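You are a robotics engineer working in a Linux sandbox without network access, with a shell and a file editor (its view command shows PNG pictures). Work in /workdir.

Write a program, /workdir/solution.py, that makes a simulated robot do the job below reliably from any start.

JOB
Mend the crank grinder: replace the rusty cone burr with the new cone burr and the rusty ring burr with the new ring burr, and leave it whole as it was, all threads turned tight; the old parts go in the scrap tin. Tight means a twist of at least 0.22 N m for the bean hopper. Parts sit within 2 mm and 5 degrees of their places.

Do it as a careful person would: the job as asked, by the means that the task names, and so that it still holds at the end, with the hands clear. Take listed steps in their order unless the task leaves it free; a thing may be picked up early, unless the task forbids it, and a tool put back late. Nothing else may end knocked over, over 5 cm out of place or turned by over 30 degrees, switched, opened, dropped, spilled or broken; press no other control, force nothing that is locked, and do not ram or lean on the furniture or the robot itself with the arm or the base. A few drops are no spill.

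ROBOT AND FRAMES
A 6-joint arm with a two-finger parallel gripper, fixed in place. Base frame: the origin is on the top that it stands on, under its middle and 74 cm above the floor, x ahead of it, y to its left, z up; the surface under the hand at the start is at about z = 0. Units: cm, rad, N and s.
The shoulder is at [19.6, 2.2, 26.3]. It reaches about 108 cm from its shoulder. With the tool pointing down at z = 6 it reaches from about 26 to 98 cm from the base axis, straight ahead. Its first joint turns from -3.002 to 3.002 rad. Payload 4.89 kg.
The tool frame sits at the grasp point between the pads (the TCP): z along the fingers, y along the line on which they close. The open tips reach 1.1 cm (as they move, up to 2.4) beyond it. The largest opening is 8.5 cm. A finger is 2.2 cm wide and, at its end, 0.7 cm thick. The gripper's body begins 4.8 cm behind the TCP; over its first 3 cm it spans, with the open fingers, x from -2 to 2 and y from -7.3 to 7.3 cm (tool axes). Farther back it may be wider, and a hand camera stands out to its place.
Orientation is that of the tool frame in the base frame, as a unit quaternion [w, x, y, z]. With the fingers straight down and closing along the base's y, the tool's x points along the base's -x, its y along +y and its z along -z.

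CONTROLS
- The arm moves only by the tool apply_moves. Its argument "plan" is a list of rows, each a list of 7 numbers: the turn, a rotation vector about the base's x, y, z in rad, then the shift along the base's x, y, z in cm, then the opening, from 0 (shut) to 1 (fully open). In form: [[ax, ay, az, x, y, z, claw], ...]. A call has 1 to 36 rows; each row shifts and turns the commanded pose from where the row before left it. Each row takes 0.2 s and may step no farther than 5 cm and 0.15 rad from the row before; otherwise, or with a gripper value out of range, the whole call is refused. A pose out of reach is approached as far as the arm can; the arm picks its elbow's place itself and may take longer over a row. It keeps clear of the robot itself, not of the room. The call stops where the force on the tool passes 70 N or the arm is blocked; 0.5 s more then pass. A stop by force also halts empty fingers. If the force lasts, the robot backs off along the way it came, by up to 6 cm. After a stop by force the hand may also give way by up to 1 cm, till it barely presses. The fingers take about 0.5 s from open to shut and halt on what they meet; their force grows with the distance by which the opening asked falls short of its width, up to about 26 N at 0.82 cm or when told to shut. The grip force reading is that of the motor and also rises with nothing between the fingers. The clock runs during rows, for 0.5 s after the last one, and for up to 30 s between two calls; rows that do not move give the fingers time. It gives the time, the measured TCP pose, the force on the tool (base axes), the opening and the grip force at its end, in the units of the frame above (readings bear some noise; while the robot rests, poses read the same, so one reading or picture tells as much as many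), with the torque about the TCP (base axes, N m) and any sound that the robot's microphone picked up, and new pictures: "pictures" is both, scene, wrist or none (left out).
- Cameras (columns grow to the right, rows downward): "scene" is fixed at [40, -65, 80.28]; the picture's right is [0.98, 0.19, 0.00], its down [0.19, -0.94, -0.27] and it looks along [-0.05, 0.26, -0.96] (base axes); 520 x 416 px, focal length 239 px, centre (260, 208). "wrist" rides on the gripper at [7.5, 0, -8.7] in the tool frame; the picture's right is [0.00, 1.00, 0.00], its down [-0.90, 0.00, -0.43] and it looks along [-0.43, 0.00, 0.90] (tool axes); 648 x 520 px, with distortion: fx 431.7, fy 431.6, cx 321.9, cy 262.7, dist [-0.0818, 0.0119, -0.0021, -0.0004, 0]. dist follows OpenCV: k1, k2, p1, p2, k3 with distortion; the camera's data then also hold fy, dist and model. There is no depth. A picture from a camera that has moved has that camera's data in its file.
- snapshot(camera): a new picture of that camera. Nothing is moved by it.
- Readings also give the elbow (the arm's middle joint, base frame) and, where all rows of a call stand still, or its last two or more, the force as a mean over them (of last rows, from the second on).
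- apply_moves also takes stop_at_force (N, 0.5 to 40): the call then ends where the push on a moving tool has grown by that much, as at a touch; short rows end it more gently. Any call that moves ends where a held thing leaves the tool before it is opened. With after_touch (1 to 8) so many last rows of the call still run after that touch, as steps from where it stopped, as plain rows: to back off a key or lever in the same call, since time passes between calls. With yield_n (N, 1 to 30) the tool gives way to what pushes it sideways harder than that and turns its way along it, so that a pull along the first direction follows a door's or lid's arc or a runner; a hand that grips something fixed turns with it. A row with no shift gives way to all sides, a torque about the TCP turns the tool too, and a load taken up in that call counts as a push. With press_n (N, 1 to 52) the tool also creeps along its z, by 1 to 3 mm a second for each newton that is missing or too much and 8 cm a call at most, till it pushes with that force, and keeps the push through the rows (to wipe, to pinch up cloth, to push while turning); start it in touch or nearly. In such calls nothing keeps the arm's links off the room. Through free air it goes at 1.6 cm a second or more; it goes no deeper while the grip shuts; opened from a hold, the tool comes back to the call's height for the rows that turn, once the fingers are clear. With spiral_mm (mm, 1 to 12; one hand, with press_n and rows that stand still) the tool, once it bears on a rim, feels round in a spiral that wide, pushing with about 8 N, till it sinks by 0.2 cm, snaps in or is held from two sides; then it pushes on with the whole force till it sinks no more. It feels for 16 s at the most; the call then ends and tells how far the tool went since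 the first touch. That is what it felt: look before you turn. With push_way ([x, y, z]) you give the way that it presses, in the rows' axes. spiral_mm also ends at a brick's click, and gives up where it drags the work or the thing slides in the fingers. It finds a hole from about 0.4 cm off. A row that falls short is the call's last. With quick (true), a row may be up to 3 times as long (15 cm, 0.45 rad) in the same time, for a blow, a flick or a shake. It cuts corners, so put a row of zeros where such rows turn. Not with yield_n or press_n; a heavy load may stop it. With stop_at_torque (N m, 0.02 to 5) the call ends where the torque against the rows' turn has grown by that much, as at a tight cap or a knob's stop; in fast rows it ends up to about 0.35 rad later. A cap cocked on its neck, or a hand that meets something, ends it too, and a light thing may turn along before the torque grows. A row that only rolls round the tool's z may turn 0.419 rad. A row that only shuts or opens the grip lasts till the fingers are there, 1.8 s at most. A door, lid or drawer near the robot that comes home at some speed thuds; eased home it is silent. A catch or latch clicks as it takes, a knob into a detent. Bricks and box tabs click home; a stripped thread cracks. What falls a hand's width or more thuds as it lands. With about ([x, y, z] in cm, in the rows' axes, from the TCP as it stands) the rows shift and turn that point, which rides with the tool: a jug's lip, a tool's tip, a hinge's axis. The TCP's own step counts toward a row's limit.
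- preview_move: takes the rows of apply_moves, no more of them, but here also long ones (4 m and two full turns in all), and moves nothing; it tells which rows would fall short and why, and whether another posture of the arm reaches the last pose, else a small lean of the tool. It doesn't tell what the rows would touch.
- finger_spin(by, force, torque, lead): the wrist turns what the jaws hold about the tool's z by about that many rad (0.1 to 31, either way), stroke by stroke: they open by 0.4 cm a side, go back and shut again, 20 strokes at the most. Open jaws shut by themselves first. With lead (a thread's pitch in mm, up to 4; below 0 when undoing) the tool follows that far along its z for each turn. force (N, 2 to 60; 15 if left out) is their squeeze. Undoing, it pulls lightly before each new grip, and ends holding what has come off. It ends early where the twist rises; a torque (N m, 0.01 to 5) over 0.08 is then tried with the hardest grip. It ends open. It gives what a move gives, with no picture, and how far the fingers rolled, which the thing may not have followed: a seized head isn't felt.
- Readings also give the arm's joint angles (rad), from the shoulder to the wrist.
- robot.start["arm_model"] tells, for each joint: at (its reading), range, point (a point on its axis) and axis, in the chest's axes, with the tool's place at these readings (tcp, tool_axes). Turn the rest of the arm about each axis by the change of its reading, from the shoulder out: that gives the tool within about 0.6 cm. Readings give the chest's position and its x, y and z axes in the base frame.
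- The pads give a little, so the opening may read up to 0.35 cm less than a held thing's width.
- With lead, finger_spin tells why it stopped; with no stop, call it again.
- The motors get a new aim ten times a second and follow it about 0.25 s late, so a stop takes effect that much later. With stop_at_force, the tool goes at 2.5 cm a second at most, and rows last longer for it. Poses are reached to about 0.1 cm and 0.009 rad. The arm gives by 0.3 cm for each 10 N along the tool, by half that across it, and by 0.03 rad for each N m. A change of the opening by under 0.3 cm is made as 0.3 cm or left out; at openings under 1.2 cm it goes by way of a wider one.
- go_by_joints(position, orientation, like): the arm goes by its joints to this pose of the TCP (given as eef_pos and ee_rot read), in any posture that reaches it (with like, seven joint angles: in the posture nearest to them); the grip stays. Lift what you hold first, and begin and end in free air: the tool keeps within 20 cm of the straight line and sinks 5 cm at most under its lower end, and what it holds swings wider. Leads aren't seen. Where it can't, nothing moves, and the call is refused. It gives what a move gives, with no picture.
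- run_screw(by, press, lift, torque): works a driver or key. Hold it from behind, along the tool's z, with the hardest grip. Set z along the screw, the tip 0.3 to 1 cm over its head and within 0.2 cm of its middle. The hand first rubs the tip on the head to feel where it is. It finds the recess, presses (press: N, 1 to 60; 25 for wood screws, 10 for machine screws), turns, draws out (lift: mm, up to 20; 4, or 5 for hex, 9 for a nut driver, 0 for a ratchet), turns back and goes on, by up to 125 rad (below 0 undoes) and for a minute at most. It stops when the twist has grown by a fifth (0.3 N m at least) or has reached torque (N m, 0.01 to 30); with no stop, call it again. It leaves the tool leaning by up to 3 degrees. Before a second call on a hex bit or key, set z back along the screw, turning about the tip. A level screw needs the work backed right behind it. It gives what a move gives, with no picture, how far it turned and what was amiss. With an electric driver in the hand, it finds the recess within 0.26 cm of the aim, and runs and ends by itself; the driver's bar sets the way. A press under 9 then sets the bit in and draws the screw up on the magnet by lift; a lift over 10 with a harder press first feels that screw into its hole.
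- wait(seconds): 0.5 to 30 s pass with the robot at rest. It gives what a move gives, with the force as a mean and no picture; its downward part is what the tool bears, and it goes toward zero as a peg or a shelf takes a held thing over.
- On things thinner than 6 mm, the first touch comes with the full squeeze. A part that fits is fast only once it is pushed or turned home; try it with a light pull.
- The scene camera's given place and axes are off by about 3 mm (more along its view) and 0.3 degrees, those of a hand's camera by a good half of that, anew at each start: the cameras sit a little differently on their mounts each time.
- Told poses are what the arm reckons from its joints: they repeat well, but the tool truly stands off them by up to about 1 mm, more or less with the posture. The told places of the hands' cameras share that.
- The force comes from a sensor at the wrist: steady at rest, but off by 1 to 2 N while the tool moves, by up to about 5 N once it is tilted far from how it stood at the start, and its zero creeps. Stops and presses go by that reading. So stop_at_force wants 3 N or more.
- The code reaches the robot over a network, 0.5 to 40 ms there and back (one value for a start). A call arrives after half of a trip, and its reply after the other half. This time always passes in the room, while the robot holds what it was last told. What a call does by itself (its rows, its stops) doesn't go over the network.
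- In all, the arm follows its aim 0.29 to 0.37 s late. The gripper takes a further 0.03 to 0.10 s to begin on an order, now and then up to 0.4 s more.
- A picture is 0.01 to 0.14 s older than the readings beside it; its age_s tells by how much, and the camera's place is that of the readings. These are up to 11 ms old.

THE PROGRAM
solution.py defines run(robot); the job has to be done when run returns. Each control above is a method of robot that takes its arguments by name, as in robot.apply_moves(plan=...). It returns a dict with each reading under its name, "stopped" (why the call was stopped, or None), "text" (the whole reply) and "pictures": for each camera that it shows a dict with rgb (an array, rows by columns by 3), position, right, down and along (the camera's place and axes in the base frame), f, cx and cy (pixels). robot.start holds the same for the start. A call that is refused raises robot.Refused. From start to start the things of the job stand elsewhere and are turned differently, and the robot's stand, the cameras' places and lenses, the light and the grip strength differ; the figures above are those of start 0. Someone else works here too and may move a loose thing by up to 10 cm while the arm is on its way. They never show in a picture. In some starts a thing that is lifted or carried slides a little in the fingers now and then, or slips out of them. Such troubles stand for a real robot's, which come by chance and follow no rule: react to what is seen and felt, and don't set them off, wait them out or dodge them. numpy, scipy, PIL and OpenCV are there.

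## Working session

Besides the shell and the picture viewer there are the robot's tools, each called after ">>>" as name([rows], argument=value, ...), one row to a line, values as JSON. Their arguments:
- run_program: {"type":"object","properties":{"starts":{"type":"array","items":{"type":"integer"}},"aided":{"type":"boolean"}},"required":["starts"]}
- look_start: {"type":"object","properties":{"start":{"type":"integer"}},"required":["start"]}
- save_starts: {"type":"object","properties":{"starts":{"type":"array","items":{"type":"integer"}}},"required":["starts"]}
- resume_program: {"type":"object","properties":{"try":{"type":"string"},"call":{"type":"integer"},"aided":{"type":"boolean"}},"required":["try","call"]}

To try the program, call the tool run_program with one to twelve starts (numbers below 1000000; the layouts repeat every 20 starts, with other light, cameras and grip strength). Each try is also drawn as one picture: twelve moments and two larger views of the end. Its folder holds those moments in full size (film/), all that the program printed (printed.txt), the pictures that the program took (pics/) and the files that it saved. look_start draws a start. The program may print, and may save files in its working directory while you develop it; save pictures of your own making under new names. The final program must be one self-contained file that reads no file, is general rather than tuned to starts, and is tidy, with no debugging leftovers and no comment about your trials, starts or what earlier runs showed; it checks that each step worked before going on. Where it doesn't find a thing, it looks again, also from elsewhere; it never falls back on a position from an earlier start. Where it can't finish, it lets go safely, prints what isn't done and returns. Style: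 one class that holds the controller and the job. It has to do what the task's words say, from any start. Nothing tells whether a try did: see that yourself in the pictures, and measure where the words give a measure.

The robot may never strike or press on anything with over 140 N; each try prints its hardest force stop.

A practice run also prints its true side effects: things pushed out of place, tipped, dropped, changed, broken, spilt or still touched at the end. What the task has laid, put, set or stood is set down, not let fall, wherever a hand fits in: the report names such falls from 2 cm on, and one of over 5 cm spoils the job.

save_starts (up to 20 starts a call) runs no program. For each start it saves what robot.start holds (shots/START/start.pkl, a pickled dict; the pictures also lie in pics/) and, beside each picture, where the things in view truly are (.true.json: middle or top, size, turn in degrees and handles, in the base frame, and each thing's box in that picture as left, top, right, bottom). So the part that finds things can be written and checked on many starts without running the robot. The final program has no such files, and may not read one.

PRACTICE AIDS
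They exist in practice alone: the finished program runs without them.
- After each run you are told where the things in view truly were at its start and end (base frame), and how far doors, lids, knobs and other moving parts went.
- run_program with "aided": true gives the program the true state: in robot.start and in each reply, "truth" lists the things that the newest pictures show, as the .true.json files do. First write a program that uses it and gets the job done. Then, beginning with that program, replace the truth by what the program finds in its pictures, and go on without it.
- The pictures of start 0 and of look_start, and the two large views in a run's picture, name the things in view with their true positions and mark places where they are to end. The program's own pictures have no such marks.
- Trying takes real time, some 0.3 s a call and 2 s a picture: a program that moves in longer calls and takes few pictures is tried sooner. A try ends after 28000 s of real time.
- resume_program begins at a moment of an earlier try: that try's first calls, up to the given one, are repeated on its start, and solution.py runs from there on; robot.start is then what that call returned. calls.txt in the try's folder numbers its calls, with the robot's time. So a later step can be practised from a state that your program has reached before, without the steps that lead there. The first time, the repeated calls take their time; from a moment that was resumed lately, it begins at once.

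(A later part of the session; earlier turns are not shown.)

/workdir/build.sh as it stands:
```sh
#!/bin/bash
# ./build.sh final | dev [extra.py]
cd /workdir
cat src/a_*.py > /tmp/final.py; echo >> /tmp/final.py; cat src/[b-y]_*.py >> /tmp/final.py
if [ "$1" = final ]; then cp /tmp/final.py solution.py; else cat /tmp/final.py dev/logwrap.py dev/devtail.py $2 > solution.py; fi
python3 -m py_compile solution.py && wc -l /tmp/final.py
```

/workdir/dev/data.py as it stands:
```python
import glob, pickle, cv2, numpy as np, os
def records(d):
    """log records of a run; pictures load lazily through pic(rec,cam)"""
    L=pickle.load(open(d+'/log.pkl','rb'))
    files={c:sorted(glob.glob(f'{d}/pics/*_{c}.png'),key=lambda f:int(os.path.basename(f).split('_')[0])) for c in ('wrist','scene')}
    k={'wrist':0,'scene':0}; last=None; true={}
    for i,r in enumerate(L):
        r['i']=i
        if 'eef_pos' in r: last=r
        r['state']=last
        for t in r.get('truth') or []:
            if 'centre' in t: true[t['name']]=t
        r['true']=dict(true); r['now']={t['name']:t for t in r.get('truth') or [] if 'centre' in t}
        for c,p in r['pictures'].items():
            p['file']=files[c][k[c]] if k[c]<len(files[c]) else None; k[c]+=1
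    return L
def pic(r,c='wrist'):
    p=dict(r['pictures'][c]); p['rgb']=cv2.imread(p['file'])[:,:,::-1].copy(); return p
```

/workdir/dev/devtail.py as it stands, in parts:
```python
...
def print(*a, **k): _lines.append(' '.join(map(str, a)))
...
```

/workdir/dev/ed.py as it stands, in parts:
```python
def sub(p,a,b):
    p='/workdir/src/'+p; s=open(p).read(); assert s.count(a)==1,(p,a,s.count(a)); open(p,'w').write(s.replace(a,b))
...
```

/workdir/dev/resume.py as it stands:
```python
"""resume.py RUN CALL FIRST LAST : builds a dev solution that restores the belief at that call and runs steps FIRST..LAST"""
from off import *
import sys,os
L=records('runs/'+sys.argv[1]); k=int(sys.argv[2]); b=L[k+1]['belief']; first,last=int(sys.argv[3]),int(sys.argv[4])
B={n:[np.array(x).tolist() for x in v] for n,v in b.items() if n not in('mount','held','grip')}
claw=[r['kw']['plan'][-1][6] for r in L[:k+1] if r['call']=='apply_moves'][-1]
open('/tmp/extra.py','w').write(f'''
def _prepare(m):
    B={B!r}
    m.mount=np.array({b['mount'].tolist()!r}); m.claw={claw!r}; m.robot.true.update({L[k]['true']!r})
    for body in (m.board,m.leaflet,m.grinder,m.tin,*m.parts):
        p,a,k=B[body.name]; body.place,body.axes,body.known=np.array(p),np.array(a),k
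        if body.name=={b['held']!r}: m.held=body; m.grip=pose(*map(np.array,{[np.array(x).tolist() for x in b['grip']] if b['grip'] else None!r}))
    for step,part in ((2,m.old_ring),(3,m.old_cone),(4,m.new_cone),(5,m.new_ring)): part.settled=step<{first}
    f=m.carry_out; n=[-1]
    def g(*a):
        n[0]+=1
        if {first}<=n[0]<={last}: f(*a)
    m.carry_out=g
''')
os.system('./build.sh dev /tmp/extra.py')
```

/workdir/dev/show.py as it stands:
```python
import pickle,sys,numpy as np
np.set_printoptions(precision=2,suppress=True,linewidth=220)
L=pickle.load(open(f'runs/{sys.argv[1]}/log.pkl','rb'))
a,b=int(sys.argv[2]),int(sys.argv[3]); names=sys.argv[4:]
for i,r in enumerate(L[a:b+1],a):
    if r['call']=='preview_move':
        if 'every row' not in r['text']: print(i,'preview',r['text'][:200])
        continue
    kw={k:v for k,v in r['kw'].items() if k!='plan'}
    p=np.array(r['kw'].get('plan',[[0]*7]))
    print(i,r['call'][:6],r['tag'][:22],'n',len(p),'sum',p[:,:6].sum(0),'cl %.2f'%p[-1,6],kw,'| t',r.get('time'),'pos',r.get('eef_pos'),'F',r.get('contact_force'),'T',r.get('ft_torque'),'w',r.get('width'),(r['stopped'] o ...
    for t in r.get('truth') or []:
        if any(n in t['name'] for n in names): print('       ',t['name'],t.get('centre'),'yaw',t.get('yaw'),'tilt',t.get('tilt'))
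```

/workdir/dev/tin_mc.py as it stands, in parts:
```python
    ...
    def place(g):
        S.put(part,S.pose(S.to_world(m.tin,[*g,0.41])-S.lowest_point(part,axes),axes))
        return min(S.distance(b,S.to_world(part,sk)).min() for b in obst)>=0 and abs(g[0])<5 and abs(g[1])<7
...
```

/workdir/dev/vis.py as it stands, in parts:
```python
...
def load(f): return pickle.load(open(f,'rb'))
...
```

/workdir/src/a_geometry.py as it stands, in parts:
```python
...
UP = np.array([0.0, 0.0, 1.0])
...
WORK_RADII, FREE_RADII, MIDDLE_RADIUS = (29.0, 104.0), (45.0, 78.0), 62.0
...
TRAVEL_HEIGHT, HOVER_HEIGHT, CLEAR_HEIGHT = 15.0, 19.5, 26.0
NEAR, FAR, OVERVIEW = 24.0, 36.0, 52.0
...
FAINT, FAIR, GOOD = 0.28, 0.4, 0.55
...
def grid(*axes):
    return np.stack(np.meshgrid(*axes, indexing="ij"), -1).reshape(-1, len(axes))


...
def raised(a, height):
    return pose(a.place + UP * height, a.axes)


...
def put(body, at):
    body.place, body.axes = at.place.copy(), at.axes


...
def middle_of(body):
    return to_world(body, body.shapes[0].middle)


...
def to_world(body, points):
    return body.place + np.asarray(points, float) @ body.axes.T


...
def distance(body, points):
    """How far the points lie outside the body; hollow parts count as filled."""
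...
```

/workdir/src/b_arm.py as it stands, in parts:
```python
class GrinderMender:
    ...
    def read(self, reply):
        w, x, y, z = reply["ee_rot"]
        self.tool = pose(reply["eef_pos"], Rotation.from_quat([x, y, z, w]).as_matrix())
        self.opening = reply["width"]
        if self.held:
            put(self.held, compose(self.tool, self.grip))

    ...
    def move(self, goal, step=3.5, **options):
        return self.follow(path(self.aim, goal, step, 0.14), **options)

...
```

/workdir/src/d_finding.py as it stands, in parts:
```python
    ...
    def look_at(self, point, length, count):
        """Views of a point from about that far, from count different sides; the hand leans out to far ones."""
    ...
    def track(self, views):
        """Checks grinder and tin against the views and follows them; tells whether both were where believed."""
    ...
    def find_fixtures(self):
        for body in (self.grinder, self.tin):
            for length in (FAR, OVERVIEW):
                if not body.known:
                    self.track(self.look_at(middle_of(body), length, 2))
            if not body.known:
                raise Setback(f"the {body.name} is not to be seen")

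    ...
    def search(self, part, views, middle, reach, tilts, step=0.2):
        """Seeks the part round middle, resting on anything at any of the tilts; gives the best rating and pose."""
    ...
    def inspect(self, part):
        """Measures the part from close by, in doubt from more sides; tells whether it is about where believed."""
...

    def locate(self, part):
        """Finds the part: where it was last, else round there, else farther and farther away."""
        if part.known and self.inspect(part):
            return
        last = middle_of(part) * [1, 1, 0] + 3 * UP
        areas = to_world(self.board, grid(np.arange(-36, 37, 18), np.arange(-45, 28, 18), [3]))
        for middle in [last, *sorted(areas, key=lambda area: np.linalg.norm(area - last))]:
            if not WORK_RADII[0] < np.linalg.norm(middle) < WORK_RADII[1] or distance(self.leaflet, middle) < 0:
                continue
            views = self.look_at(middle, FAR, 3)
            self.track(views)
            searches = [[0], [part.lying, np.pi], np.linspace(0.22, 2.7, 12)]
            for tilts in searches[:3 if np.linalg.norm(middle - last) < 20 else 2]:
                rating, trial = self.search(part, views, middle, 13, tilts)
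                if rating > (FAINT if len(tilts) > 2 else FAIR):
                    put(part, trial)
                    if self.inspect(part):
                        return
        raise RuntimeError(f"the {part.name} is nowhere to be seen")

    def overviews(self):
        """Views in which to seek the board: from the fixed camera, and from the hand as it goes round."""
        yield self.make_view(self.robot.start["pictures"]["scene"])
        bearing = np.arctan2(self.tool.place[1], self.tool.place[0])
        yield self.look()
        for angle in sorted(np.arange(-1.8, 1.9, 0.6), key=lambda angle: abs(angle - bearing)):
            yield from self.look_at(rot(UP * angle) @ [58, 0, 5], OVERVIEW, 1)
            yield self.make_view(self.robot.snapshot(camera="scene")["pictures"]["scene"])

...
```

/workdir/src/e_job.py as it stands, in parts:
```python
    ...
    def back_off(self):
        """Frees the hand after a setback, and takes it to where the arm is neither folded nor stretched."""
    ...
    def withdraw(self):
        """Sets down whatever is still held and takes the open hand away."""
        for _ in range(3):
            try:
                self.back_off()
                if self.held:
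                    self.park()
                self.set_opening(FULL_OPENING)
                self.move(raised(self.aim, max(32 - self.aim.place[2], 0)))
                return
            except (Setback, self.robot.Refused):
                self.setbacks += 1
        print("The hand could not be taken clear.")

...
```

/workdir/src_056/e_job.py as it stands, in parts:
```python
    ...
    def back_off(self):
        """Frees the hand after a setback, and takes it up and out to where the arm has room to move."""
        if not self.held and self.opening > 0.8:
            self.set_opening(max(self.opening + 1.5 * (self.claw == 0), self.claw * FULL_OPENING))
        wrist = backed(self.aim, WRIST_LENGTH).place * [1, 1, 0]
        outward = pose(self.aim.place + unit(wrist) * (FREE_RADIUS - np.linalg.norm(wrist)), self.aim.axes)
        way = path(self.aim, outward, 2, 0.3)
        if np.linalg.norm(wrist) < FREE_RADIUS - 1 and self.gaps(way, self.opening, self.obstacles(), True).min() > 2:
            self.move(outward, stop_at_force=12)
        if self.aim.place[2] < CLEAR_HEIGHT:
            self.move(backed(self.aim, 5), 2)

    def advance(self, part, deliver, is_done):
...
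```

```bash
cd /workdir && python3 dev/show.py 068_start150 560 570 | cut -c1-260; python3 dev/show.py 068_start150 412 420 | cut -c1-260; grep -h "slipped" runs/0[3-6]*/printed.txt runs/0[3-6]*/trace.txt | sort | uniq -c
```

```text
561 apply_  n 29 sum [ 0.   -0.    3.93 -6.18 -6.16  0.01] cl 1.00 {} | t 964.4 pos [36.52, -60.54, 28.15] F [0.2, 0.8, -0.4] T [-0.11, 0.01, -0.02] w 8.51  []
562 apply_  n 1 sum [0. 0. 0. 0. 0. 0.] cl 1.00 {'pictures': 'wrist'} | t 965.2 pos [36.53, -60.53, 28.17] F [0.2, 0.7, -0.2] T [-0.09, 0.02, -0.02] w 8.51  []
563 preview would fall short: row 6, 7, 8, 9, 10 (row 6: the arm would meet the robot's body; short by 7.5 cm and 0.297 rad; no clear posture reaches the last pose from here; it does with the tool turned by [-0.1
564 preview would fall short: row 6, 7, 8, 9, 10 (row 6: the arm would meet the robot's body; short by 3.2 cm and 0.209 rad; no clear posture reaches the last pose from here)
565 preview would fall short: row 7, 8, 9, 10, 11 (row 7: the arm would meet the robot's body; short by 1.6 cm and 0.157 rad; no clear posture reaches the last pose from here)
566 preview would fall short: row 6, 7, 8, 9, 10 (row 6: the arm would meet the robot's body; short by 1.6 cm and 0.122 rad; no clear posture reaches the last pose from here)
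567 preview would fall short: row 8, 9, 10, 11, 12 (row 8: the arm would meet the robot's body; short by 3.0 cm and 0.297 rad; no clear posture reaches the last pose from here)
568 preview would fall short: row 6, 7, 8, 9, 10 (row 6: the arm would meet the robot's body; short by 8.1 cm and 0.262 rad; no clear posture reaches the last pose from here; it does with the tool turned by [-0.1
569 preview would fall short: row 7, 8, 9, 10, 11 (row 7: the arm would meet the robot's body; short by 1.2 cm and 0.105 rad; no clear posture reaches the last pose from here)
570 preview would fall short: row 6, 7, 8, 9, 10 (row 6: the arm would meet the robot's body; short by 6.4 cm and 0.297 rad; no clear posture reaches the last pose from here; it does with the tool turned by [0.0,
412 apply_  n 1 sum [0. 0. 0. 0. 0. 0.] cl 1.00 {'pictures': 'wrist'} | t 763.5 pos [24.69, -39.98, 28.17] F [-0.3, 0.5, -0.5] T [-0.08, -0.05, -0.02] w 8.51  []
413 preview would fall short: row 3, 4, 5 (row 3: the arm would meet the robot's body; short by 2.6 cm and 0.122 rad; no clear posture reaches the last pose from here; it does with the tool turned by [0.244, 0.10
414 preview would fall short: row 4, 5, 6, 7, 8 (row 4: the arm would meet the robot's body; short by 0.7 cm and 0.07 rad; no clear posture reaches the last pose from here; it does with the tool turned by [-0.367
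415 preview would fall short: row 3, 4, 5 (row 3: the arm would meet the robot's body; short by 1.9 cm and 0.035 rad; no clear posture reaches the last pose from here; it does with the tool turned by [0.262, 0.0,
416 preview would fall short: row 3, 4, 5 (row 3: the arm would meet the robot's body; short by 3.6 cm and 0.227 rad; no clear posture reaches the last pose from here; it does with the tool turned by [0.192, 0.19
417 preview would fall short: row 3, 4, 5 (row 3: the arm would meet the robot's body; short by 1.5 cm and 0.0 rad; no clear posture reaches the last pose from here; it does with the tool turned by [0.244, -0.105
418 preview would fall short: row 4, 5, 6, 7 (row 4: the arm would meet the robot's body; short by 2.2 cm and 0.192 rad; no clear posture reaches the last pose from here; it does with the tool turned by [0.0, 0.5
419 preview would fall short: row 3, 4, 5 (row 3: the arm would meet the robot's body; short by 0.6 cm and 0.017 rad; no clear posture reaches the last pose from here; it does with the tool turned by [0.262, 0.0,
     25 Trying again to fit the new cone burr: it slipped out of the fingers.
     18 Trying again to fit the new ring burr: it slipped out of the fingers.
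     14 Trying again to put the rusty cone burr in the tin: it slipped out of the fingers.
     15 Trying again to put the rusty ring burr in the tin: it slipped out of the fingers.
     10 Trying again to screw the hopper on tight: it slipped out of the fingers.
     17 Trying again to take the hopper off: it slipped out of the fingers.
```

```bash
cd /workdir && cat dev/off.py | head -30; ./py - <<'E'
import pickle,numpy as np
np.set_printoptions(precision=1,suppress=True,linewidth=200)
L=pickle.load(open('runs/068_start150/log.pkl','rb'))
b=L[400]['belief']['board']
areas=np.array([b[0]+b[1]@[x,y,3] for x in range(-36,37,18) for y in range(-45,28,18)])
print(areas[:,:2].round().astype(int).tolist())
i=0;n=0
while i<len(L) and n<14:
    if L[i]['call']=='preview_move':
        j=i
        while L[j]['call']=='preview_move': j+=1
        if j-i>15:
            p=[r for r in L[:i] if 'eef_pos' in r][-1]['eef_pos']
            g=np.array([p+np.array(r['kw']['plan'])[:,3:6].sum(0) for r in L[i:j]])
            print(i,j-i,'from',p,'goal mean',g.mean(0),'r',np.hypot(*g[:,:2].T).min().round(),np.hypot(*g[:,:2].T).max().round(),'z',g[:,2].min().round(),g[:,2].max().round(),L[j-1]['text'][:60]); n+=1
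        i=j
    i+=1
E
```

```text
"""offline harness: builds the class from the parts in src/"""
import glob, types, numpy as np, re
from data import *
from montage import montage
def build():
    src=open('/workdir/src/a_geometry.py').read()
    for f in sorted(glob.glob('/workdir/src/[b-y]_*.py')): src+='\n'+open(f).read()
    m=types.ModuleType('sol'); open('/tmp/sol_built.py','w').write(src); exec(compile(src,'/tmp/sol_built.py','exec'),m.__dict__); return m
S=build()
from scipy.spatial.transform import Rotation
np.set_printoptions(precision=2,suppress=True,linewidth=200)
TRUE={'grinder':'crank grinder','board':'grinder repair board'}
def mender(r):
    """a controller in the state that it had at record r"""
    m=S.GrinderMender(types.SimpleNamespace(start=r['state']))
    b=r.get('belief')
    if b:
        m.mount=b['mount'].copy()
        for body in (m.board,m.leaflet,m.grinder,m.tin,*m.parts):
            p,a,k=b[body.name]; body.place,body.axes,body.known=p.copy(),a.copy(),k
            if b['held']==body.name: m.held=body; m.grip=S.pose(*b['grip'])
    return m
def view_of(m,r,held=None):
    keep=m.tool,m.opening; h,m.held=m.held,None; m.read(r['state']); m.held=h
    covers=[S.to_world(m.tool,S.corners(s)) for s in S.finger_boxes(m.opening)]
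    if held is not None: covers.append(S.to_world(held,S.skin(held.shapes[0],1.2)))
    v=m.make_view(pic(r),covers); v.rec=r; m.tool,m.opening=keep; return v
def draw(m,v,bodies,others=(),s=3,around=None,half=80,gamma=0.6):
    im=np.clip(255*(v.rgb[:,:,::-1]/255)**gamma,0,255).astype(np.uint8)
    im=cv2.resize(im,None,fx=s,fy=s,interpolation=cv2.INTER_CUBIC)
[[-16, -20], [2, -20], [20, -20], [38, -20], [56, -20], [-16, -38], [2, -38], [20, -38], [38, -38], [56, -38], [-16, -56], [2, -56], [20, -56], [38, -56], [56, -56], [-16, -74], [2, -74], [20, -74], [38, -74], [56, -74], [-15, -92], [3, -92], [21, -92], [39, -92], [57, -92]]
424 40 from [7.96, -40.6, 31.94] goal mean [  1.2 -35.6  33.5] r 29.0 44.0 z 28.0 41.0 every row is in reach
466 41 from [6.62, -42.65, 31.98] goal mean [  1.5 -35.5  33.5] r 29.0 43.0 z 28.0 41.0 every row is in reach
563 53 from [36.53, -60.53, 28.17] goal mean [-14.2 -37.3  34.2] r 32.0 50.0 z 28.0 41.0 every row is in reach
638 43 from [4.63, -43.89, 31.94] goal mean [  2.3 -35.6  33.6] r 29.0 43.0 z 28.0 41.0 every row is in reach
683 35 from [6.68, -42.61, 31.89] goal mean [  1.  -34.8  33.5] r 29.0 41.0 z 28.0 41.0 every row is in reach
780 52 from [23.52, -72.6, 18.42] goal mean [-14.6 -37.3  34.3] r 32.0 50.0 z 28.0 41.0 would fall short: row 8, 9, 10, 11, 12, 13, 14 (row 8: the a
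1029 18 from [52.04, -57.87, 28.2] goal mean [  3.1 -36.2  29.6] r 31.0 43.0 z 28.0 36.0 every row is in reach
1050 38 from [6.66, -42.58, 31.92] goal mean [  1.5 -35.   33.6] r 29.0 43.0 z 28.0 41.0 every row is in reach
1091 33 from [9.71, -38.39, 35.67] goal mean [  0.1 -35.   33.7] r 29.0 42.0 z 28.0 41.0 every row is in reach
1127 44 from [9.04, -31.62, 41.39] goal mean [-14.9 -71.9  33.4] r 67.0 81.0 z 28.0 41.0 would fall short: row 2, 3, 4, 5, 6, 7, 8, 9 (row 2: the arm
1408 31 from [-11.13, -76.17, 28.17] goal mean [  3.2 -37.2  31.2] r 32.0 45.0 z 28.0 41.0 every row is in reach
1442 35 from [11.83, -38.3, 41.33] goal mean [  0.4 -36.3  32.9] r 30.0 44.0 z 28.0 41.0 every row is in reach
1480 32 from [7.55, -43.5, 35.72] goal mean [ -0.3 -35.4  33.4] r 29.0 44.0 z 28.0 41.0 every row is in reach
1515 57 from [4.68, -43.9, 31.98] goal mean [-14.3 -55.8  34.2] r 49.0 72.0 z 28.0 41.0 every row is in reach
```

```bash
cd /workdir && ./py - <<'E'
from ed import *
s=open('/workdir/src/d_finding.py').read()
a=s.index('    def locate(self, part):'); b=s.index('    def overviews(self):')
s=s[:a]+'''    def seek(self, part, middle, thorough):
        """Looks round middle for the part, standing, lying or, if thorough, leaning; tells whether it is found."""
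        self.find_fixtures()
        views = self.look_at(middle, FAR, 3)
        self.track(views)
        searches = [([0], FAIR), ([part.lying, np.pi], FAIR), (np.linspace(0.22, 2.7, 12), FAINT)]
        for tilts, enough in searches if thorough else searches[:2]:
            rating, trial = self.search(part, views, middle, 13, tilts)
            if rating > enough:
                put(part, trial)
                if self.inspect(part):
                    return True
        return False

    def locate(self, part):
        """Finds the part: where it was last, else round there, else farther and farther away, in two rounds."""
        if part.known and self.inspect(part):
            return
        last = middle_of(part) * [1, 1, 0] + 3 * UP
        areas = to_world(self.board, grid(np.arange(-36, 37, 18), np.arange(-45, 28, 18), [3]))
        for middle in 2 * [last, *sorted(areas, key=lambda area: np.linalg.norm(area - last))]:
            if WORK_RADII[0] < np.linalg.norm(middle) < WORK_RADII[1] and distance(self.leaflet, middle) > 0:
                with suppress(Setback):
                    if self.seek(part, middle, np.linalg.norm(middle - last) < 20):
                        return
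                with suppress(Setback):
                    self.back_off()
        raise RuntimeError(f"the {part.name} is nowhere to be seen")

'''+s[b:]
open('/workdir/src/d_finding.py','w').write(s)
E
awk 'length>120' src/*.py; cat dev/drops.py; ls dev
```

```text
def _prepare(m):
    """forces drops at random moments of carrying, to exercise the recovery"""
    seed = int(abs(m.robot.start['pictures']['wrist']['rgb'].astype(int).sum())) % 100000
    rng = np.random.default_rng(seed); send = m.send; left = {p.name: int(rng.random() < 0.6) for p in m.parts}
    def faulty(rows, **options):
        rows = np.array(rows)
        if m.held and left[m.held.name] and not options and np.abs(rows[:, 3:]).sum() > 2 and rng.random() < 0.4:
            left[m.held.name] -= 1
            k = int(rng.integers(0, len(rows) + 1)); part = m.held
            if k: send(rows[:k])
            print('  DROP', part.name, 'at G', _G(m, part))
            m.robot.apply_moves(plan=[[0, 0, 0, 0, 0, 0, min((m.opening + 1) / 8.5, 1)]] * 2 + [[0] * 7] * 4)
            return send(np.zeros((1, 6)))
        return send(rows, **options)
    m.send = faulty
accept.py
accept2.py
accept3.py
after_probe.py
axis.py
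base.py
data.py
devtail.py
dims.py
drops.py
e1.py
e10.py
e11.py
e2.py
e3.py
e4.py
e5.py
e6.py
e7.py
e8.py
e9.py
ed.py
endcheck.py
events.sh
final_045.py
final_064.py
first_steps.py
grips.py
logwrap.py
mem.py
misjudge.py
montage.py
moves.py
off.py
pics1.py
probe_head.py
probe_key.py
probe_phase.py
probe_tight.py
probe_tight2.py
probe_tight3.py
q1.py
replay.py
resume.py
seatfit.py
show.py
slides.py
tight.py
tin_mc.py
trk.py
turns.py
unscrew_stats.py
vis.py
```

```bash
cd /workdir && ./py dev/resume.py 068_start150 384 6 8; tail -12 solution.py | cut -c1-150
```

```text
1343 /tmp/final.py
def _prepare(m):
    B={'board': [[29.398087154492835, -56.21320579487309, 0.005431742662338381], [[0.0034202365610802115, 0.9999941507285989, 2.2146187344462725e-05],
    m.mount=np.array([-0.13033709186603068, -0.03827777979469012, 0.02014727532493833, -0.0012201550193357592, 0.0028540808047672383, -0.0059870341073
    for body in (m.board,m.leaflet,m.grinder,m.tin,*m.parts):
        p,a,k=B[body.name]; body.place,body.axes,body.known=np.array(p),np.array(a),k
        if body.name==None: m.held=body; m.grip=pose(*map(np.array,[[3.2390586058665045, -0.0, 4.488854290282333], [[-0.7670196019683074, 0.0, -0.6416
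    for step,part in ((2,m.old_ring),(3,m.old_cone),(4,m.new_cone),(5,m.new_ring)): part.settled=step<6
    f=m.carry_out; n=[-1]
    def g(*a):
        n[0]+=1
        if 6<=n[0]<=8: f(*a)
    m.carry_out=g
```

>>> resume_program(try="068_start150", call=384, aided=true)

```text
start 150: the program ran to its end; ended at 1775 s after 1028 calls; force stops 0; side effects: grinder hopper on the floor; picture: runs/069_start150/film.png
truly, at the start (base frame, cm): new cone burr middle [28.5, -32.4, 2.8], turned 119.0 degrees; new ring burr middle [41.9, -46.0, 2.6], turned -16.0 degrees; bean hopper middle [29.5, -56.0, 17.8], turned -90.0 degrees; rusty cone burr middle [29.5, -56.0, 15.3], turned -90.0 degrees; rusty ring burr middle [29.5, -56.0, 15.1], turned -90.0 degrees; scrap tin top [26.5, -73.5, 1.5], turned -90.0 degrees
truly, at the end (base frame, cm): new cone burr middle [29.5, -56.0, 15.3], turned 90.0 degrees; new ring burr middle [29.5, -56.0, 15.1], turned -89.0 degrees; rusty cone burr middle [30.5, -74.7, 3.2], turned -99.0 degrees; rusty ring burr middle [24.4, -73.6, 3.0], turned -101.0 degrees; scrap tin top [26.5, -73.5, 1.5], turned -90.0 degrees
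truly, parts that move: grinder crank turns from 0 (shut) to 360 (open) degrees: 0 at the start, 0 to 0 on the way, 0 at the end; vacuum jar lid turns from 0 (shut) to 100 (open) degrees: 0 at the start, 0 to 0 on the way, 0 at the end; vacuum pump knob slides from 0 (shut) to 30 (open) mm: -0 at the start, -0 to -0 on the way, -0 at the end
The hand could not be taken clear. BAD 0.0/0 0.0/1 188.9/41 real 1417 cpu 399 | setbacks 0
```

```bash
cd /workdir && tail -4 runs/069_start150/trace.txt | cut -c1-220; grep -c "12 tilts\|1 tilts reach 13" runs/069_start150/trace.txt; ./py - <<'E'
import pickle,numpy as np
np.set_printoptions(precision=2,suppress=True,linewidth=200)
L=pickle.load(open('runs/069_start150/log.pkl','rb'))
prev=None
for i,r in enumerate(L):
    if r['call']=='apply_moves':
        p=np.array(r['kw']['plan'])[:,:6].sum(0)
        if prev is not None:
            lag=np.linalg.norm(np.array(r['eef_pos'])-prev-p[3:])
            if lag>1.2 or r['stopped'] or i>len(L)-6: print(i,'sum',p,'pos',r['eef_pos'],'lag %.1f'%lag,'j',np.array(r['joint angles']),'F',r['contact_force'],(r['stopped'] or '')[:80])
    if 'eef_pos' in r: prev=np.array(r['eef_pos'])
print([ (i,np.round(r['eef_pos']).astype(int).tolist()) for i,r in enumerate(L) if r['kw'].get('pictures')][::3])
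E
```

```text
  [1025 t1767 c3.8] search:bean hopper 2 tilts reach 13: 0.19 at G[ 31.6 -48.4   3.2] err [  82.46 -135.23   74.16] tilt 92/90 yaw -49.0
Stopped: the bean hopper is nowhere to be seen. Not done: screw the hopper on tight; check that the rusty ring burr is still in the tin; check that the rusty cone burr is still in the tin.
The hand could not be taken clear.
BAD 0.0/0 0.0/1 188.9/41 real 1417 cpu 399
42
1024 sum [-0.    0.    0.    0.    0.   -0.52] pos [-17.99, -83.11, 26.78] lag 0.1 j [-2.05  0.74  0.    1.17  2.35  1.44 -2.41] F [0.2, 0.0, -0.5] 
1025 sum [0. 0. 0. 0. 0. 0.] pos [-17.98, -83.11, 26.81] lag 0.0 j [-2.05  0.74  0.    1.17  2.35  1.44 -2.41] F [0.2, -0.4, -0.4] 
1026 sum [0.   0.   0.   0.   0.   5.21] pos [-17.98, -83.09, 28.4] lag 3.6 j [-2.05  0.73  0.    1.15  2.31  1.44 -2.41] F [-0.2, -0.3, -1.1] 
1027 sum [0.  0.  0.  0.  0.  3.6] pos [-17.99, -83.1, 28.39] lag 3.6 j [-2.05  0.73  0.    1.15  2.31  1.44 -2.41] F [-0.3, -0.4, -0.8] 
1028 sum [0.   0.   0.   0.   0.   3.61] pos [-17.99, -83.1, 28.4] lag 3.6 j [-2.05  0.73  0.    1.15  2.31  1.44 -2.41] F [-0.5, -0.1, -1.1] 
[(5, [18, -32, 28]), (15, [25, -51, 19]), (27, [25, -38, 28]), (101, [7, -43, 32]), (206, [16, -56, 28]), (215, [34, -40, 28]), (224, [-2, -54, 28]), (233, [35, -23, 28]), (242, [34, -58, 28]), (359, [16, -76, 28]), (369, [23, -72, 18]), (380, [61, -38, 28]), (389, [4, -79, 28]), (398, [61, -20, 28]), (408, [38, -66, 27]), (418, [61, -58, 28]), (453, [-20, -76, 28]), (465, [15, -85, 27]), (477, [-1, -84, 27]), (489, [32, -86, 27]), (515, [-18, -83, 27]), (585, [17, -42, 28]), (699, [5, -44, 32]), (709, [24, -60, 28]), (718, [43, -40, 28]), (727, [4, -61, 28]), (736, [43, -20, 28]), (745, [43, -58, 28]), (862, [17, -71, 28]), (871, [56, -43, 28]), (880, [-1, -78, 28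]), (889, [58, -25, 28]), (899, [31, -69, 27]), (910, [26, -72, 18]), (919, [26, -73, 18]), (930, [61, -58, 28]), (965, [-20, -76, 28]), (977, [15, -85, 27]), (989, [-1, -84, 27]), (1001, [32, -86, 27]), (1025, [-18, -83, 27])]
```

```bash
cd /workdir && ./py - <<'E'
from ed import *
sub('e_job.py','''                self.move(raised(self.aim, max(32 - self.aim.place[2], 0)))
''','''                if self.aim.place[2] < CLEAR_HEIGHT:
                    self.move(raised(self.aim, CLEAR_HEIGHT + 6 - self.aim.place[2]))
''')
E
cp -r src src_070; ./build.sh dev dev/drops.py
```

```text
1344 /tmp/final.py
```

>>> run_program(starts=[142,143,145,147,154,156], aided=true)

```text
start 142: the program ran to its end; ended at 936 s after 389 calls; force stops 0; side effects: cone burr worn was dropped, not set down; picture: runs/070_start142/film.png
truly, at the start (base frame, cm): new cone burr middle [24.4, -43.3, 2.8], turned 45.0 degrees; new ring burr middle [40.7, -39.9, 2.6], turned 111.0 degrees; bean hopper middle [29.5, -56.0, 17.8], turned -90.0 degrees; rusty cone burr middle [29.5, -56.0, 15.3], turned -90.0 degrees; rusty ring burr middle [29.5, -56.0, 15.1], turned -90.0 degrees; scrap tin top [26.5, -73.5, 1.5], turned -90.0 degrees; crank grinder middle [31.0, -56.0, 8.3], turned -90.0 degrees; grinder crank middle [35.3, -63.1, 8.1], turned to 0.0 degrees (shut 0.0, open 360.0); grinder repair board middle [30.5, -56.0, 0.6], turned -90.0 degrees
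truly, at the end (base frame, cm): new ring burr middle [40.7, -39.9, 2.6], turned 111.0 degrees; rusty cone burr middle [22.7, -65.9, 2.2], turned -52.0 degrees; rusty ring burr middle [24.4, -73.5, 3.0], turned -104.0 degrees; scrap tin top [26.5, -73.5, 1.5], turned -90.0 degrees; grinder crank middle [35.2, -63.1, 8.1], turned to -0.0 degrees (shut 0.0, open 360.0); crank grinder middle [30.9, -56.0, 8.3], turned -90.0 degrees; scrap tin middle [26.5, -73.5, 2.2], turned -90.0 degrees; grinder repair board middle [30.5, -56.0, 0.6], turned -90.0 degrees
truly, parts that move: grinder crank turns from 0 (shut) to 360 (open) degrees: 0 at the start, 0 to 0 on the way, -0 at the end
Stopped: too many setbacks. Not done: put the rusty cone burr in the tin; fit the new cone BAD 18.5/15 23.3/21 26.3/355 real 1281 cpu 313 | setbacks 26

start 143: the program ran to its end; ended at 1673 s after 923 calls; force stops 0; side effects: none; picture: runs/070_start143/film.png
truly, at the start (base frame, cm): new cone burr middle [35.5, -33.7, 2.8], turned 176.0 degrees; new ring burr middle [18.7, -39.7, 2.6], turned -26.0 degrees; bean hopper middle [29.5, -56.0, 17.8], turned -90.0 degrees; rusty cone burr middle [29.5, -56.0, 15.3], turned -90.0 degrees; rusty ring burr middle [29.5, -56.0, 15.1], turned -90.0 degrees; scrap tin top [26.5, -73.5, 1.5], turned -90.0 degrees
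truly, at the end (base frame, cm): new cone burr middle [29.4, -56.0, 15.3], turned 151.0 degrees; new ring burr middle [22.8, -39.2, 3.3], turned 66.0 degrees; bean hopper middle [42.0, -42.0, 5.1], turned 48.0 degrees; rusty cone burr middle [30.5, -72.6, 3.2], turned -143.0 degrees; rusty ring burr middle [25.5, -73.5, 3.0], turned -105.0 degrees; scrap tin top [26.5, -73.5, 1.5], turned -90.0 degrees; grinder crank middle [35.2, -63.1, 8.1], turned to 0.0 degrees (shut 0.0, open 360.0); crank grinder middle [31.0, -56.0, 8.3], turned -90.0 degrees; grinder repair board middle [30.5, -56.0, 0.6], turned -90.0 degrees; scrap tin middle [26.5, -73.5, 2.2], turned -90.0 degrees
truly, parts that move: grinder crank turns from 0 (shut) to 360 (open) degrees: 0 at the start, 0 to 0 on the way, 0 at the end
Stopped: too many setbacks. Not done: fit the new ring burr; screw the hopper on tight; ch BAD 0.1/1 21.6/-24 22.7/138 real 1985 cpu 281 | setbacks 28

start 145: the program ran to its end; ended at 1491 s after 1335 calls; force stops 0; side effects: grinder hopper on the floor; picture: runs/070_start145/film.png
truly, at the start (base frame, cm): new cone burr middle [19.5, -29.6, 2.8], turned -136.0 degrees; new ring burr middle [17.4, -38.6, 2.6], turned 102.0 degrees; bean hopper middle [29.5, -51.0, 17.8], turned -90.0 degrees; rusty cone burr middle [29.5, -51.0, 15.3], turned -90.0 degrees; rusty ring burr middle [29.5, -51.0, 15.1], turned -90.0 degrees; scrap tin top [26.5, -68.5, 1.5], turned -90.0 degrees; crank grinder middle [31.0, -51.0, 8.3], turned -90.0 degrees; grinder crank middle [35.3, -58.1, 8.1], turned to 0.0 degrees (shut 0.0, open 360.0)
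truly, at the end (base frame, cm): new cone burr middle [19.5, -29.6, 2.8], turned -135.0 degrees; new ring burr middle [17.4, -38.6, 2.6], turned 102.0 degrees; bean hopper middle [-31.7, 15.0, -71.0], turned -41.0 degrees; rusty cone burr middle [29.4, -51.0, 15.3], turned -90.0 degrees; rusty ring burr middle [29.4, -50.9, 15.1], turned -90.0 degrees; scrap tin top [26.5, -68.5, 1.5], turned -90.0 degrees
truly, parts that move: grinder crank turns from 0 (shut) to 360 (open) degrees: 0 at the start, 0 to 0 on the way, 0 at the end
Stopped: the bean hopper is nowhere to be seen. Not done: take the hopper off; put the rus BAD 26.7/15 21.4/12 126.4/49 real 2283 cpu 595 | setbacks 1

start 147: the program ran to its end; ended at 787 s after 400 calls; force stops 0; side effects: none; picture: runs/070_start147/film.png
truly, at the start (base frame, cm): new cone burr middle [49.0, -65.8, 2.8], turned 95.0 degrees; new ring burr middle [34.0, -53.1, 2.6], turned 49.0 degrees; bean hopper middle [24.4, -59.0, 17.8], turned 135.0 degrees; rusty cone burr middle [24.4, -59.0, 15.3], turned 135.0 degrees; scrap tin top [14.1, -44.5, 1.5], turned 135.0 degrees
truly, at the end (base frame, cm): new cone burr middle [24.4, -59.0, 15.3], turned 75.0 degrees; bean hopper middle [24.4, -59.0, 17.7], turned 125.0 degrees; rusty cone burr middle [11.3, -47.4, 3.2], turned 120.0 degrees; rusty ring burr middle [16.2, -42.5, 3.0], turned 83.0 degrees; scrap tin top [14.1, -44.6, 1.5], turned 135.0 degrees; grinder crank middle [15.3, -58.1, 8.1], turned to 0.0 degrees (shut 0.0, open 360.0); crank grinder middle [23.3, -60.0, 8.3], turned 135.0 degrees; scrap tin middle [14.1, -44.6, 2.2], turned 135.0 degrees; grinder repair board middle [23.7, -59.8, 0.6], turned 135.0 degrees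; grinder leaflet middle [-18.4, -58.2, 13.3], turned 136.0 degrees
truly, parts that move: grinder crank turns from 0 (shut) to 360 (open) degrees: 0 at the start, 0 to 0 on the way, 0 at the end
The grinder is mended. OK 0.1/0 0.1/-2 0.1/350 real 1092 cpu 54 | setbacks 4

start 154: the program ran to its end; ended at 715 s after 406 calls; force stops 0; side effects: none; picture: runs/070_start154/film.png
truly, at the start (base frame, cm): new cone burr middle [32.8, 41.6, 2.8], turned -90.0 degrees; new ring burr middle [32.6, 49.1, 2.6], turned 27.0 degrees; bean hopper middle [20.5, 56.0, 17.8], turned 90.0 degrees; rusty cone burr middle [20.5, 56.0, 15.3], turned 90.0 degrees; rusty ring burr middle [20.5, 56.0, 15.1], turned 90.0 degrees; scrap tin top [23.5, 73.5, 1.5], turned 90.0 degrees; grinder crank middle [14.7, 63.1, 8.1], turned to 0.0 degrees (shut 0.0, open 360.0); crank grinder middle [19.0, 56.0, 8.3], turned 90.0 degrees; vacuum pump knob middle [-36.0, 68.0, 33.7], slid to -0.0 (shut 0.0, open 3.0)
truly, at the end (base frame, cm): new cone burr middle [20.6, 56.0, 15.3], turned -91.0 degrees; new ring burr middle [20.6, 55.9, 15.1], turned 91.0 degrees; bean hopper middle [20.6, 55.9, 17.8], turned 73.0 degrees; rusty cone burr middle [19.5, 72.6, 3.2], turned 74.0 degrees; rusty ring burr middle [26.5, 73.5, 3.0], turned 82.0 degrees; scrap tin top [23.5, 73.5, 1.5], turned 90.0 degrees; grinder crank middle [14.8, 63.1, 8.1], turned to 0.0 degrees (shut 0.0, open 360.0); crank grinder middle [19.1, 55.9, 8.3], turned 90.0 degrees; scrap tin middle [23.5, 73.5, 2.2], turned 90.0 degrees; grinder repair board middle [19.5, 56.0, 0.6], turned 90.0 degrees; grinder leaflet middle [-8.5, 89.0, 13.3], turned 90.0 degrees
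truly, parts that move: grinder crank turns from 0 (shut) to 360 (open) degrees: 0 at the start, 0 to 0 on the way, 0 at the end; vacuum pump knob slides from 0 (shut) to 30 (open) mm: -0 at the start, -0 to -0 on the way, -0 at the end
The grinder is mended. OK 0.1/-1 0.0/1 0.0/343 real 963 cpu 51 | setbacks 4

start 156: the program ran to its end; ended at 3103 s after 2488 calls; force stops 3, the hardest at 111 N; side effects: grinder body was pushed out of place; cone burr worn was dropped, not set down; picture: runs/070_start156/film.png
truly, at the start (base frame, cm): new cone burr middle [33.2, -36.4, 2.8], turned -101.0 degrees; new ring burr middle [13.6, -37.0, 2.6], turned 135.0 degrees; bean hopper middle [24.5, -56.0, 17.8], turned -90.0 degrees; rusty cone burr middle [24.5, -56.0, 15.3], turned -90.0 degrees; rusty ring burr middle [24.5, -56.0, 15.1], turned -90.0 degrees; scrap tin top [21.5, -73.5, 1.5], turned -90.0 degrees; crank grinder middle [26.0, -56.0, 8.3], turned -90.0 degrees
truly, at the end (base frame, cm): new cone burr middle [28.3, -38.6, 4.7], turned 5.0 degrees; new ring burr middle [14.6, -39.5, 5.1], turned 134.0 degrees; bean hopper middle [25.3, -42.7, 4.2], turned -68.0 degrees; rusty cone burr middle [24.4, -77.4, 3.4], turned -58.0 degrees; rusty ring burr middle [19.3, -75.7, 3.3], turned -127.0 degrees; scrap tin top [21.9, -74.1, 1.9], turned -90.0 degrees; scrap tin middle [22.0, -74.2, 2.6], turned -90.0 degrees
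truly, parts that move: grinder crank turns from 0 (shut) to 360 (open) degrees: 0 at the start, -1.1 to 0 on the way, -0.4 at the end; vacuum jar lid turns from 0 (shut) to 100 (open) degrees: 0 at the start, 0 to 0 on the way, 0 at the end; vacuum pump knob slides from 0 (shut) to 30 (open) mm: -0 at the start, -0 to -0 on the way, -0 at the end
Stopped: the new cone burr is nowhere to be seen. Not done: fit the new cone burr; fit the BAD 23.4/-24 23.4/45 21.2/23 real 3771 cpu 794 | setbacks 5
```

```bash
cd /workdir; echo == 142; sed -n '/pick_up:rusty cone/,$p' runs/070_start142/trace.txt | cut -c1-175 | head -22; grep "Trying" runs/070_start142/trace.txt | uniq -c; echo == 143; sed -n '/pick_up:new ring/,$p' runs/070_start143/trace.txt | cut -c1-175 | head -30; grep "Trying" runs/070_start143/trace.txt | uniq -c
```

```text
== 142
  [157 t316 c0.4] pick_up:rusty cone w 1.56 grip [ 0.05 -0.    4.27] skew 0.2 lean 0 roll 0.4
  DROP rusty cone burr at G [10.4  0.9 19.3]
Trying again to put the rusty cone burr in the tin: it slipped out of the fingers.
  [173 t339 c1.3] search:rusty cone 1 tilts reach 13: 0.29 at G[17.9 -5.7  3.2] err [ 0.91 -8.04  1.01] tilt 0/101 yaw -52.0
  [173 t339 c3.5] search:rusty cone 2 tilts reach 13: 0.79 at G[ 9.8 -6.8  2.2] err [-0.11  0.05 -0.04] tilt 100/101 yaw -52.0
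  [182 t360 c0.5] inspect:rusty cone True 0.76 G[ 9.9 -6.8  2.2] z 2.54 err [-0.1   0.02  0.02] tilt 101/101 yaw -52.0
Trying again to put the rusty cone burr in the tin: the hand finds no clear way.
  [190 t388 c0.6] inspect:rusty cone True 0.79 G[ 9.9 -6.8  2.2] z 2.52 err [-0.09  0.03  0.  ] tilt 101/101 yaw -52.0
Trying again to put the rusty cone burr in the tin: the hand finds no clear way.
  [200 t414 c0.5] inspect:rusty cone True 0.77 G[ 9.9 -6.7  2.3] z 2.60 err [-0.09  0.02  0.08] tilt 101/101 yaw -52.0
Trying again to put the rusty cone burr in the tin: the hand finds no clear way.
  [210 t439 c0.5] inspect:rusty cone True 0.77 G[ 9.9 -6.8  2.2] z 2.49 err [-0.09  0.02 -0.02] tilt 101/101 yaw -52.0
Trying again to put the rusty cone burr in the tin: the hand finds no clear way.
  [218 t460 c0.4] inspect:rusty cone True 0.78 G[ 9.8 -6.7  2.2] z 2.48 err [-0.09  0.04 -0.04] tilt 101/101 yaw -52.0
Trying again to put the rusty cone burr in the tin: the hand finds no clear way.
  [227 t484 c0.4] inspect:rusty cone True 0.76 G[ 9.9 -6.7  2.2] z 2.53 err [-0.08  0.01  0.01] tilt 101/101 yaw -52.0
Trying again to put the rusty cone burr in the tin: the hand finds no clear way.
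  [236 t512 c0.5] inspect:rusty cone True 0.76 G[ 9.9 -6.8  2.2] z 2.53 err [-0.12  0.03  0.01] tilt 101/101 yaw -52.0
Trying again to put the rusty cone burr in the tin: the hand finds no clear way.
  [246 t539 c0.5] inspect:rusty cone True 0.76 G[ 9.9 -6.7  2.2] z 2.52 err [-0.09  0.02 -0.  ] tilt 101/101 yaw -52.0
Trying again to put the rusty cone burr in the tin: the hand finds no clear way.
  [255 t565 c0.6] inspect:rusty cone True 0.76 G[ 9.9 -6.7  2.1] z 2.47 err [-0.09  0.02 -0.06] tilt 101/101 yaw -52.0
      1 Trying again to put the rusty ring burr in the tin: it slipped out of the fingers.
      1 Trying again to put the rusty ring burr in the tin: the rusty ring burr has shifted in the fingers.
      1 Trying again to put the rusty cone burr in the tin: it slipped out of the fingers.
     23 Trying again to put the rusty cone burr in the tin: the hand finds no clear way.
== 143
  [320 t584 c1.3] pick_up:new ring w 4.32 grip [-0.01 -0.    3.75] skew 0.1 lean 0 roll 0.3
  DROP new ring burr at G [-10.7  -7.2  18.1]
Trying again to fit the new ring burr: it slipped out of the fingers.
  [336 t606 c1.3] search:new ring 1 tilts reach 13: 0.40 at G[-0.7 -0.1 17.1] err [  6.58 -16.23  13.83] tilt 3/90 yaw 66.0
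  [343 t619 c0.6] search:new ring 1 tilts reach 4: 0.50 at G[-0.7 -0.5 16.5] err [  6.2  -16.18  13.23] tilt 3/90 yaw 66.0
  [343 t619 c6.4] search:new ring 19 tilts reach 4: 0.61 at G[-0.4 -0.1 15.7] err [  6.55 -16.52  12.42] tilt 20/90 yaw 66.0
  [343 t619 c8.1] inspect:new ring True 0.61 G[-0.4 -0.1 15.7] z 14.30 err [  6.55 -16.52  12.42] tilt 20/90 yaw 66.0 | grinder err [-0.09 -0.07 -0.05] tilt 0/0 yaw -90.0 off 
Trying again to fit the new ring burr: something has been moved.
  [358 t648 c0.6] search:new ring 1 tilts reach 4: 0.50 at G[-0.9 -0.6 15.5] err [  6.07 -15.99  12.19] tilt 3/90 yaw 66.0
  [358 t648 c6.1] search:new ring 19 tilts reach 4: 0.57 at G[-0.3 -0.1 15.7] err [  6.54 -16.57  12.39] tilt 22/90 yaw 66.0
  [371 t679 c8.5] inspect:new ring True 0.52 G[-0.4 -0.1 15.7] z 14.33 err [  6.59 -16.55  12.4 ] tilt 23/90 yaw 66.0 | grinder err [-0.08 -0.12 -0.05] tilt 0/0 yaw -90.0 off 
Trying again to fit the new ring burr: something has been moved.
  [386 t702 c0.6] search:new ring 1 tilts reach 4: 0.48 at G[-0.9 -0.2 15.6] err [  6.42 -16.    12.33] tilt 0/90 yaw 66.0
  [386 t702 c6.0] search:new ring 19 tilts reach 4: 0.56 at G[-0.2  0.  15.3] err [  6.66 -16.7   12.  ] tilt 11/90 yaw 66.0
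  [399 t735 c8.4] inspect:new ring True 0.51 G[-0.2  0.  15.3] z 13.82 err [  6.68 -16.7   11.99] tilt 11/90 yaw 66.0 | grinder err [-0.1  -0.14 -0.05] tilt 0/0 yaw -90.0 off 
Trying again to fit the new ring burr: something has been moved.
  [414 t754 c0.8] search:new ring 1 tilts reach 4: 0.47 at G[-1.   0.2 15. ] err [  6.89 -15.92  11.75] tilt 3/90 yaw 66.0
  [414 t754 c7.3] search:new ring 19 tilts reach 4: 0.54 at G[-0.2 -0.2 15.7] err [  6.45 -16.69  12.41] tilt 162/90 yaw 66.0
  [427 t784 c10.0] inspect:new ring True 0.50 G[-0.2 -0.2 15.7] z 17.14 err [  6.44 -16.67  12.42] tilt 162/90 yaw 66.0 | grinder err [-0.06 -0.12 -0.05] tilt 0/0 yaw -90.0 of
Trying again to fit the new ring burr: the fingers missed it.
  [445 t817 c0.7] search:new ring 1 tilts reach 4: 0.49 at G[-0.9 -0.3 15.8] err [  6.39 -16.05  12.46] tilt 0/90 yaw 66.0
  [445 t817 c6.4] search:new ring 19 tilts reach 4: 0.57 at G[-0.3  0.  15.5] err [  6.66 -16.59  12.17] tilt 21/90 yaw 66.0
  [459 t843 c8.8] inspect:new ring True 0.51 G[-0.3  0.1 15.6] z 14.23 err [  6.71 -16.58  12.32] tilt 22/90 yaw 66.0 | grinder err [-0.08 -0.13 -0.05] tilt 0/0 yaw -90.0 off 
Trying again to fit the new ring burr: something has been moved.
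  [474 t865 c0.6] search:new ring 1 tilts reach 4: 0.43 at G[-0.5  0.7 15.6] err [  7.32 -16.38  12.29] tilt 0/90 yaw 66.0
  [474 t865 c7.0] search:new ring 19 tilts reach 4: 0.55 at G[-0.4 -0.  15.8] err [  6.64 -16.47  12.46] tilt 29/90 yaw 66.0
  [487 t887 c9.5] inspect:new ring True 0.59 G[-0.4 -0.  15.6] z 14.26 err [  6.64 -16.49  12.29] tilt 27/90 yaw 66.0 | grinder err [-0.06 -0.12 -0.05] tilt 0/0 yaw -90.0 off 
Trying again to fit the new ring burr: something has been moved.
  [502 t908 c0.6] search:new ring 1 tilts reach 4: 0.46 at G[-0.8  0.  16.6] err [  6.66 -16.14  13.31] tilt 0/90 yaw 66.0
  [502 t908 c6.3] search:new ring 19 tilts reach 4: 0.59 at G[-0.4  0.1 15.7] err [  6.73 -16.54  12.41] tilt 29/90 yaw 66.0
      1 Trying again to take the hopper off: it slipped out of the fingers.
      1 Trying again to take the hopper off: the bean hopper has shifted in the fingers.
      1 Trying again to put the rusty ring burr in the tin: the rusty ring burr has shifted in the fingers.
      1 Trying again to fit the new cone burr: it slipped out of the fingers.
      1 Trying again to fit the new ring burr: something has been moved.
      2 Trying again to fit the new ring burr: it slipped out of the fingers.
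      3 Trying again to fit the new ring burr: something has been moved.
      1 Trying again to fit the new ring burr: the fingers missed it.
      2 Trying again to fit the new ring burr: something has been moved.
      1 Trying again to fit the new ring burr: the fingers missed it.
     11 Trying again to fit the new ring burr: something has been moved.
      1 Trying again to fit the new ring burr: the fingers missed it.
      1 Trying again to fit the new ring burr: something has been moved.
      1 Trying again to fit the new ring burr: the hand finds no clear way.
```

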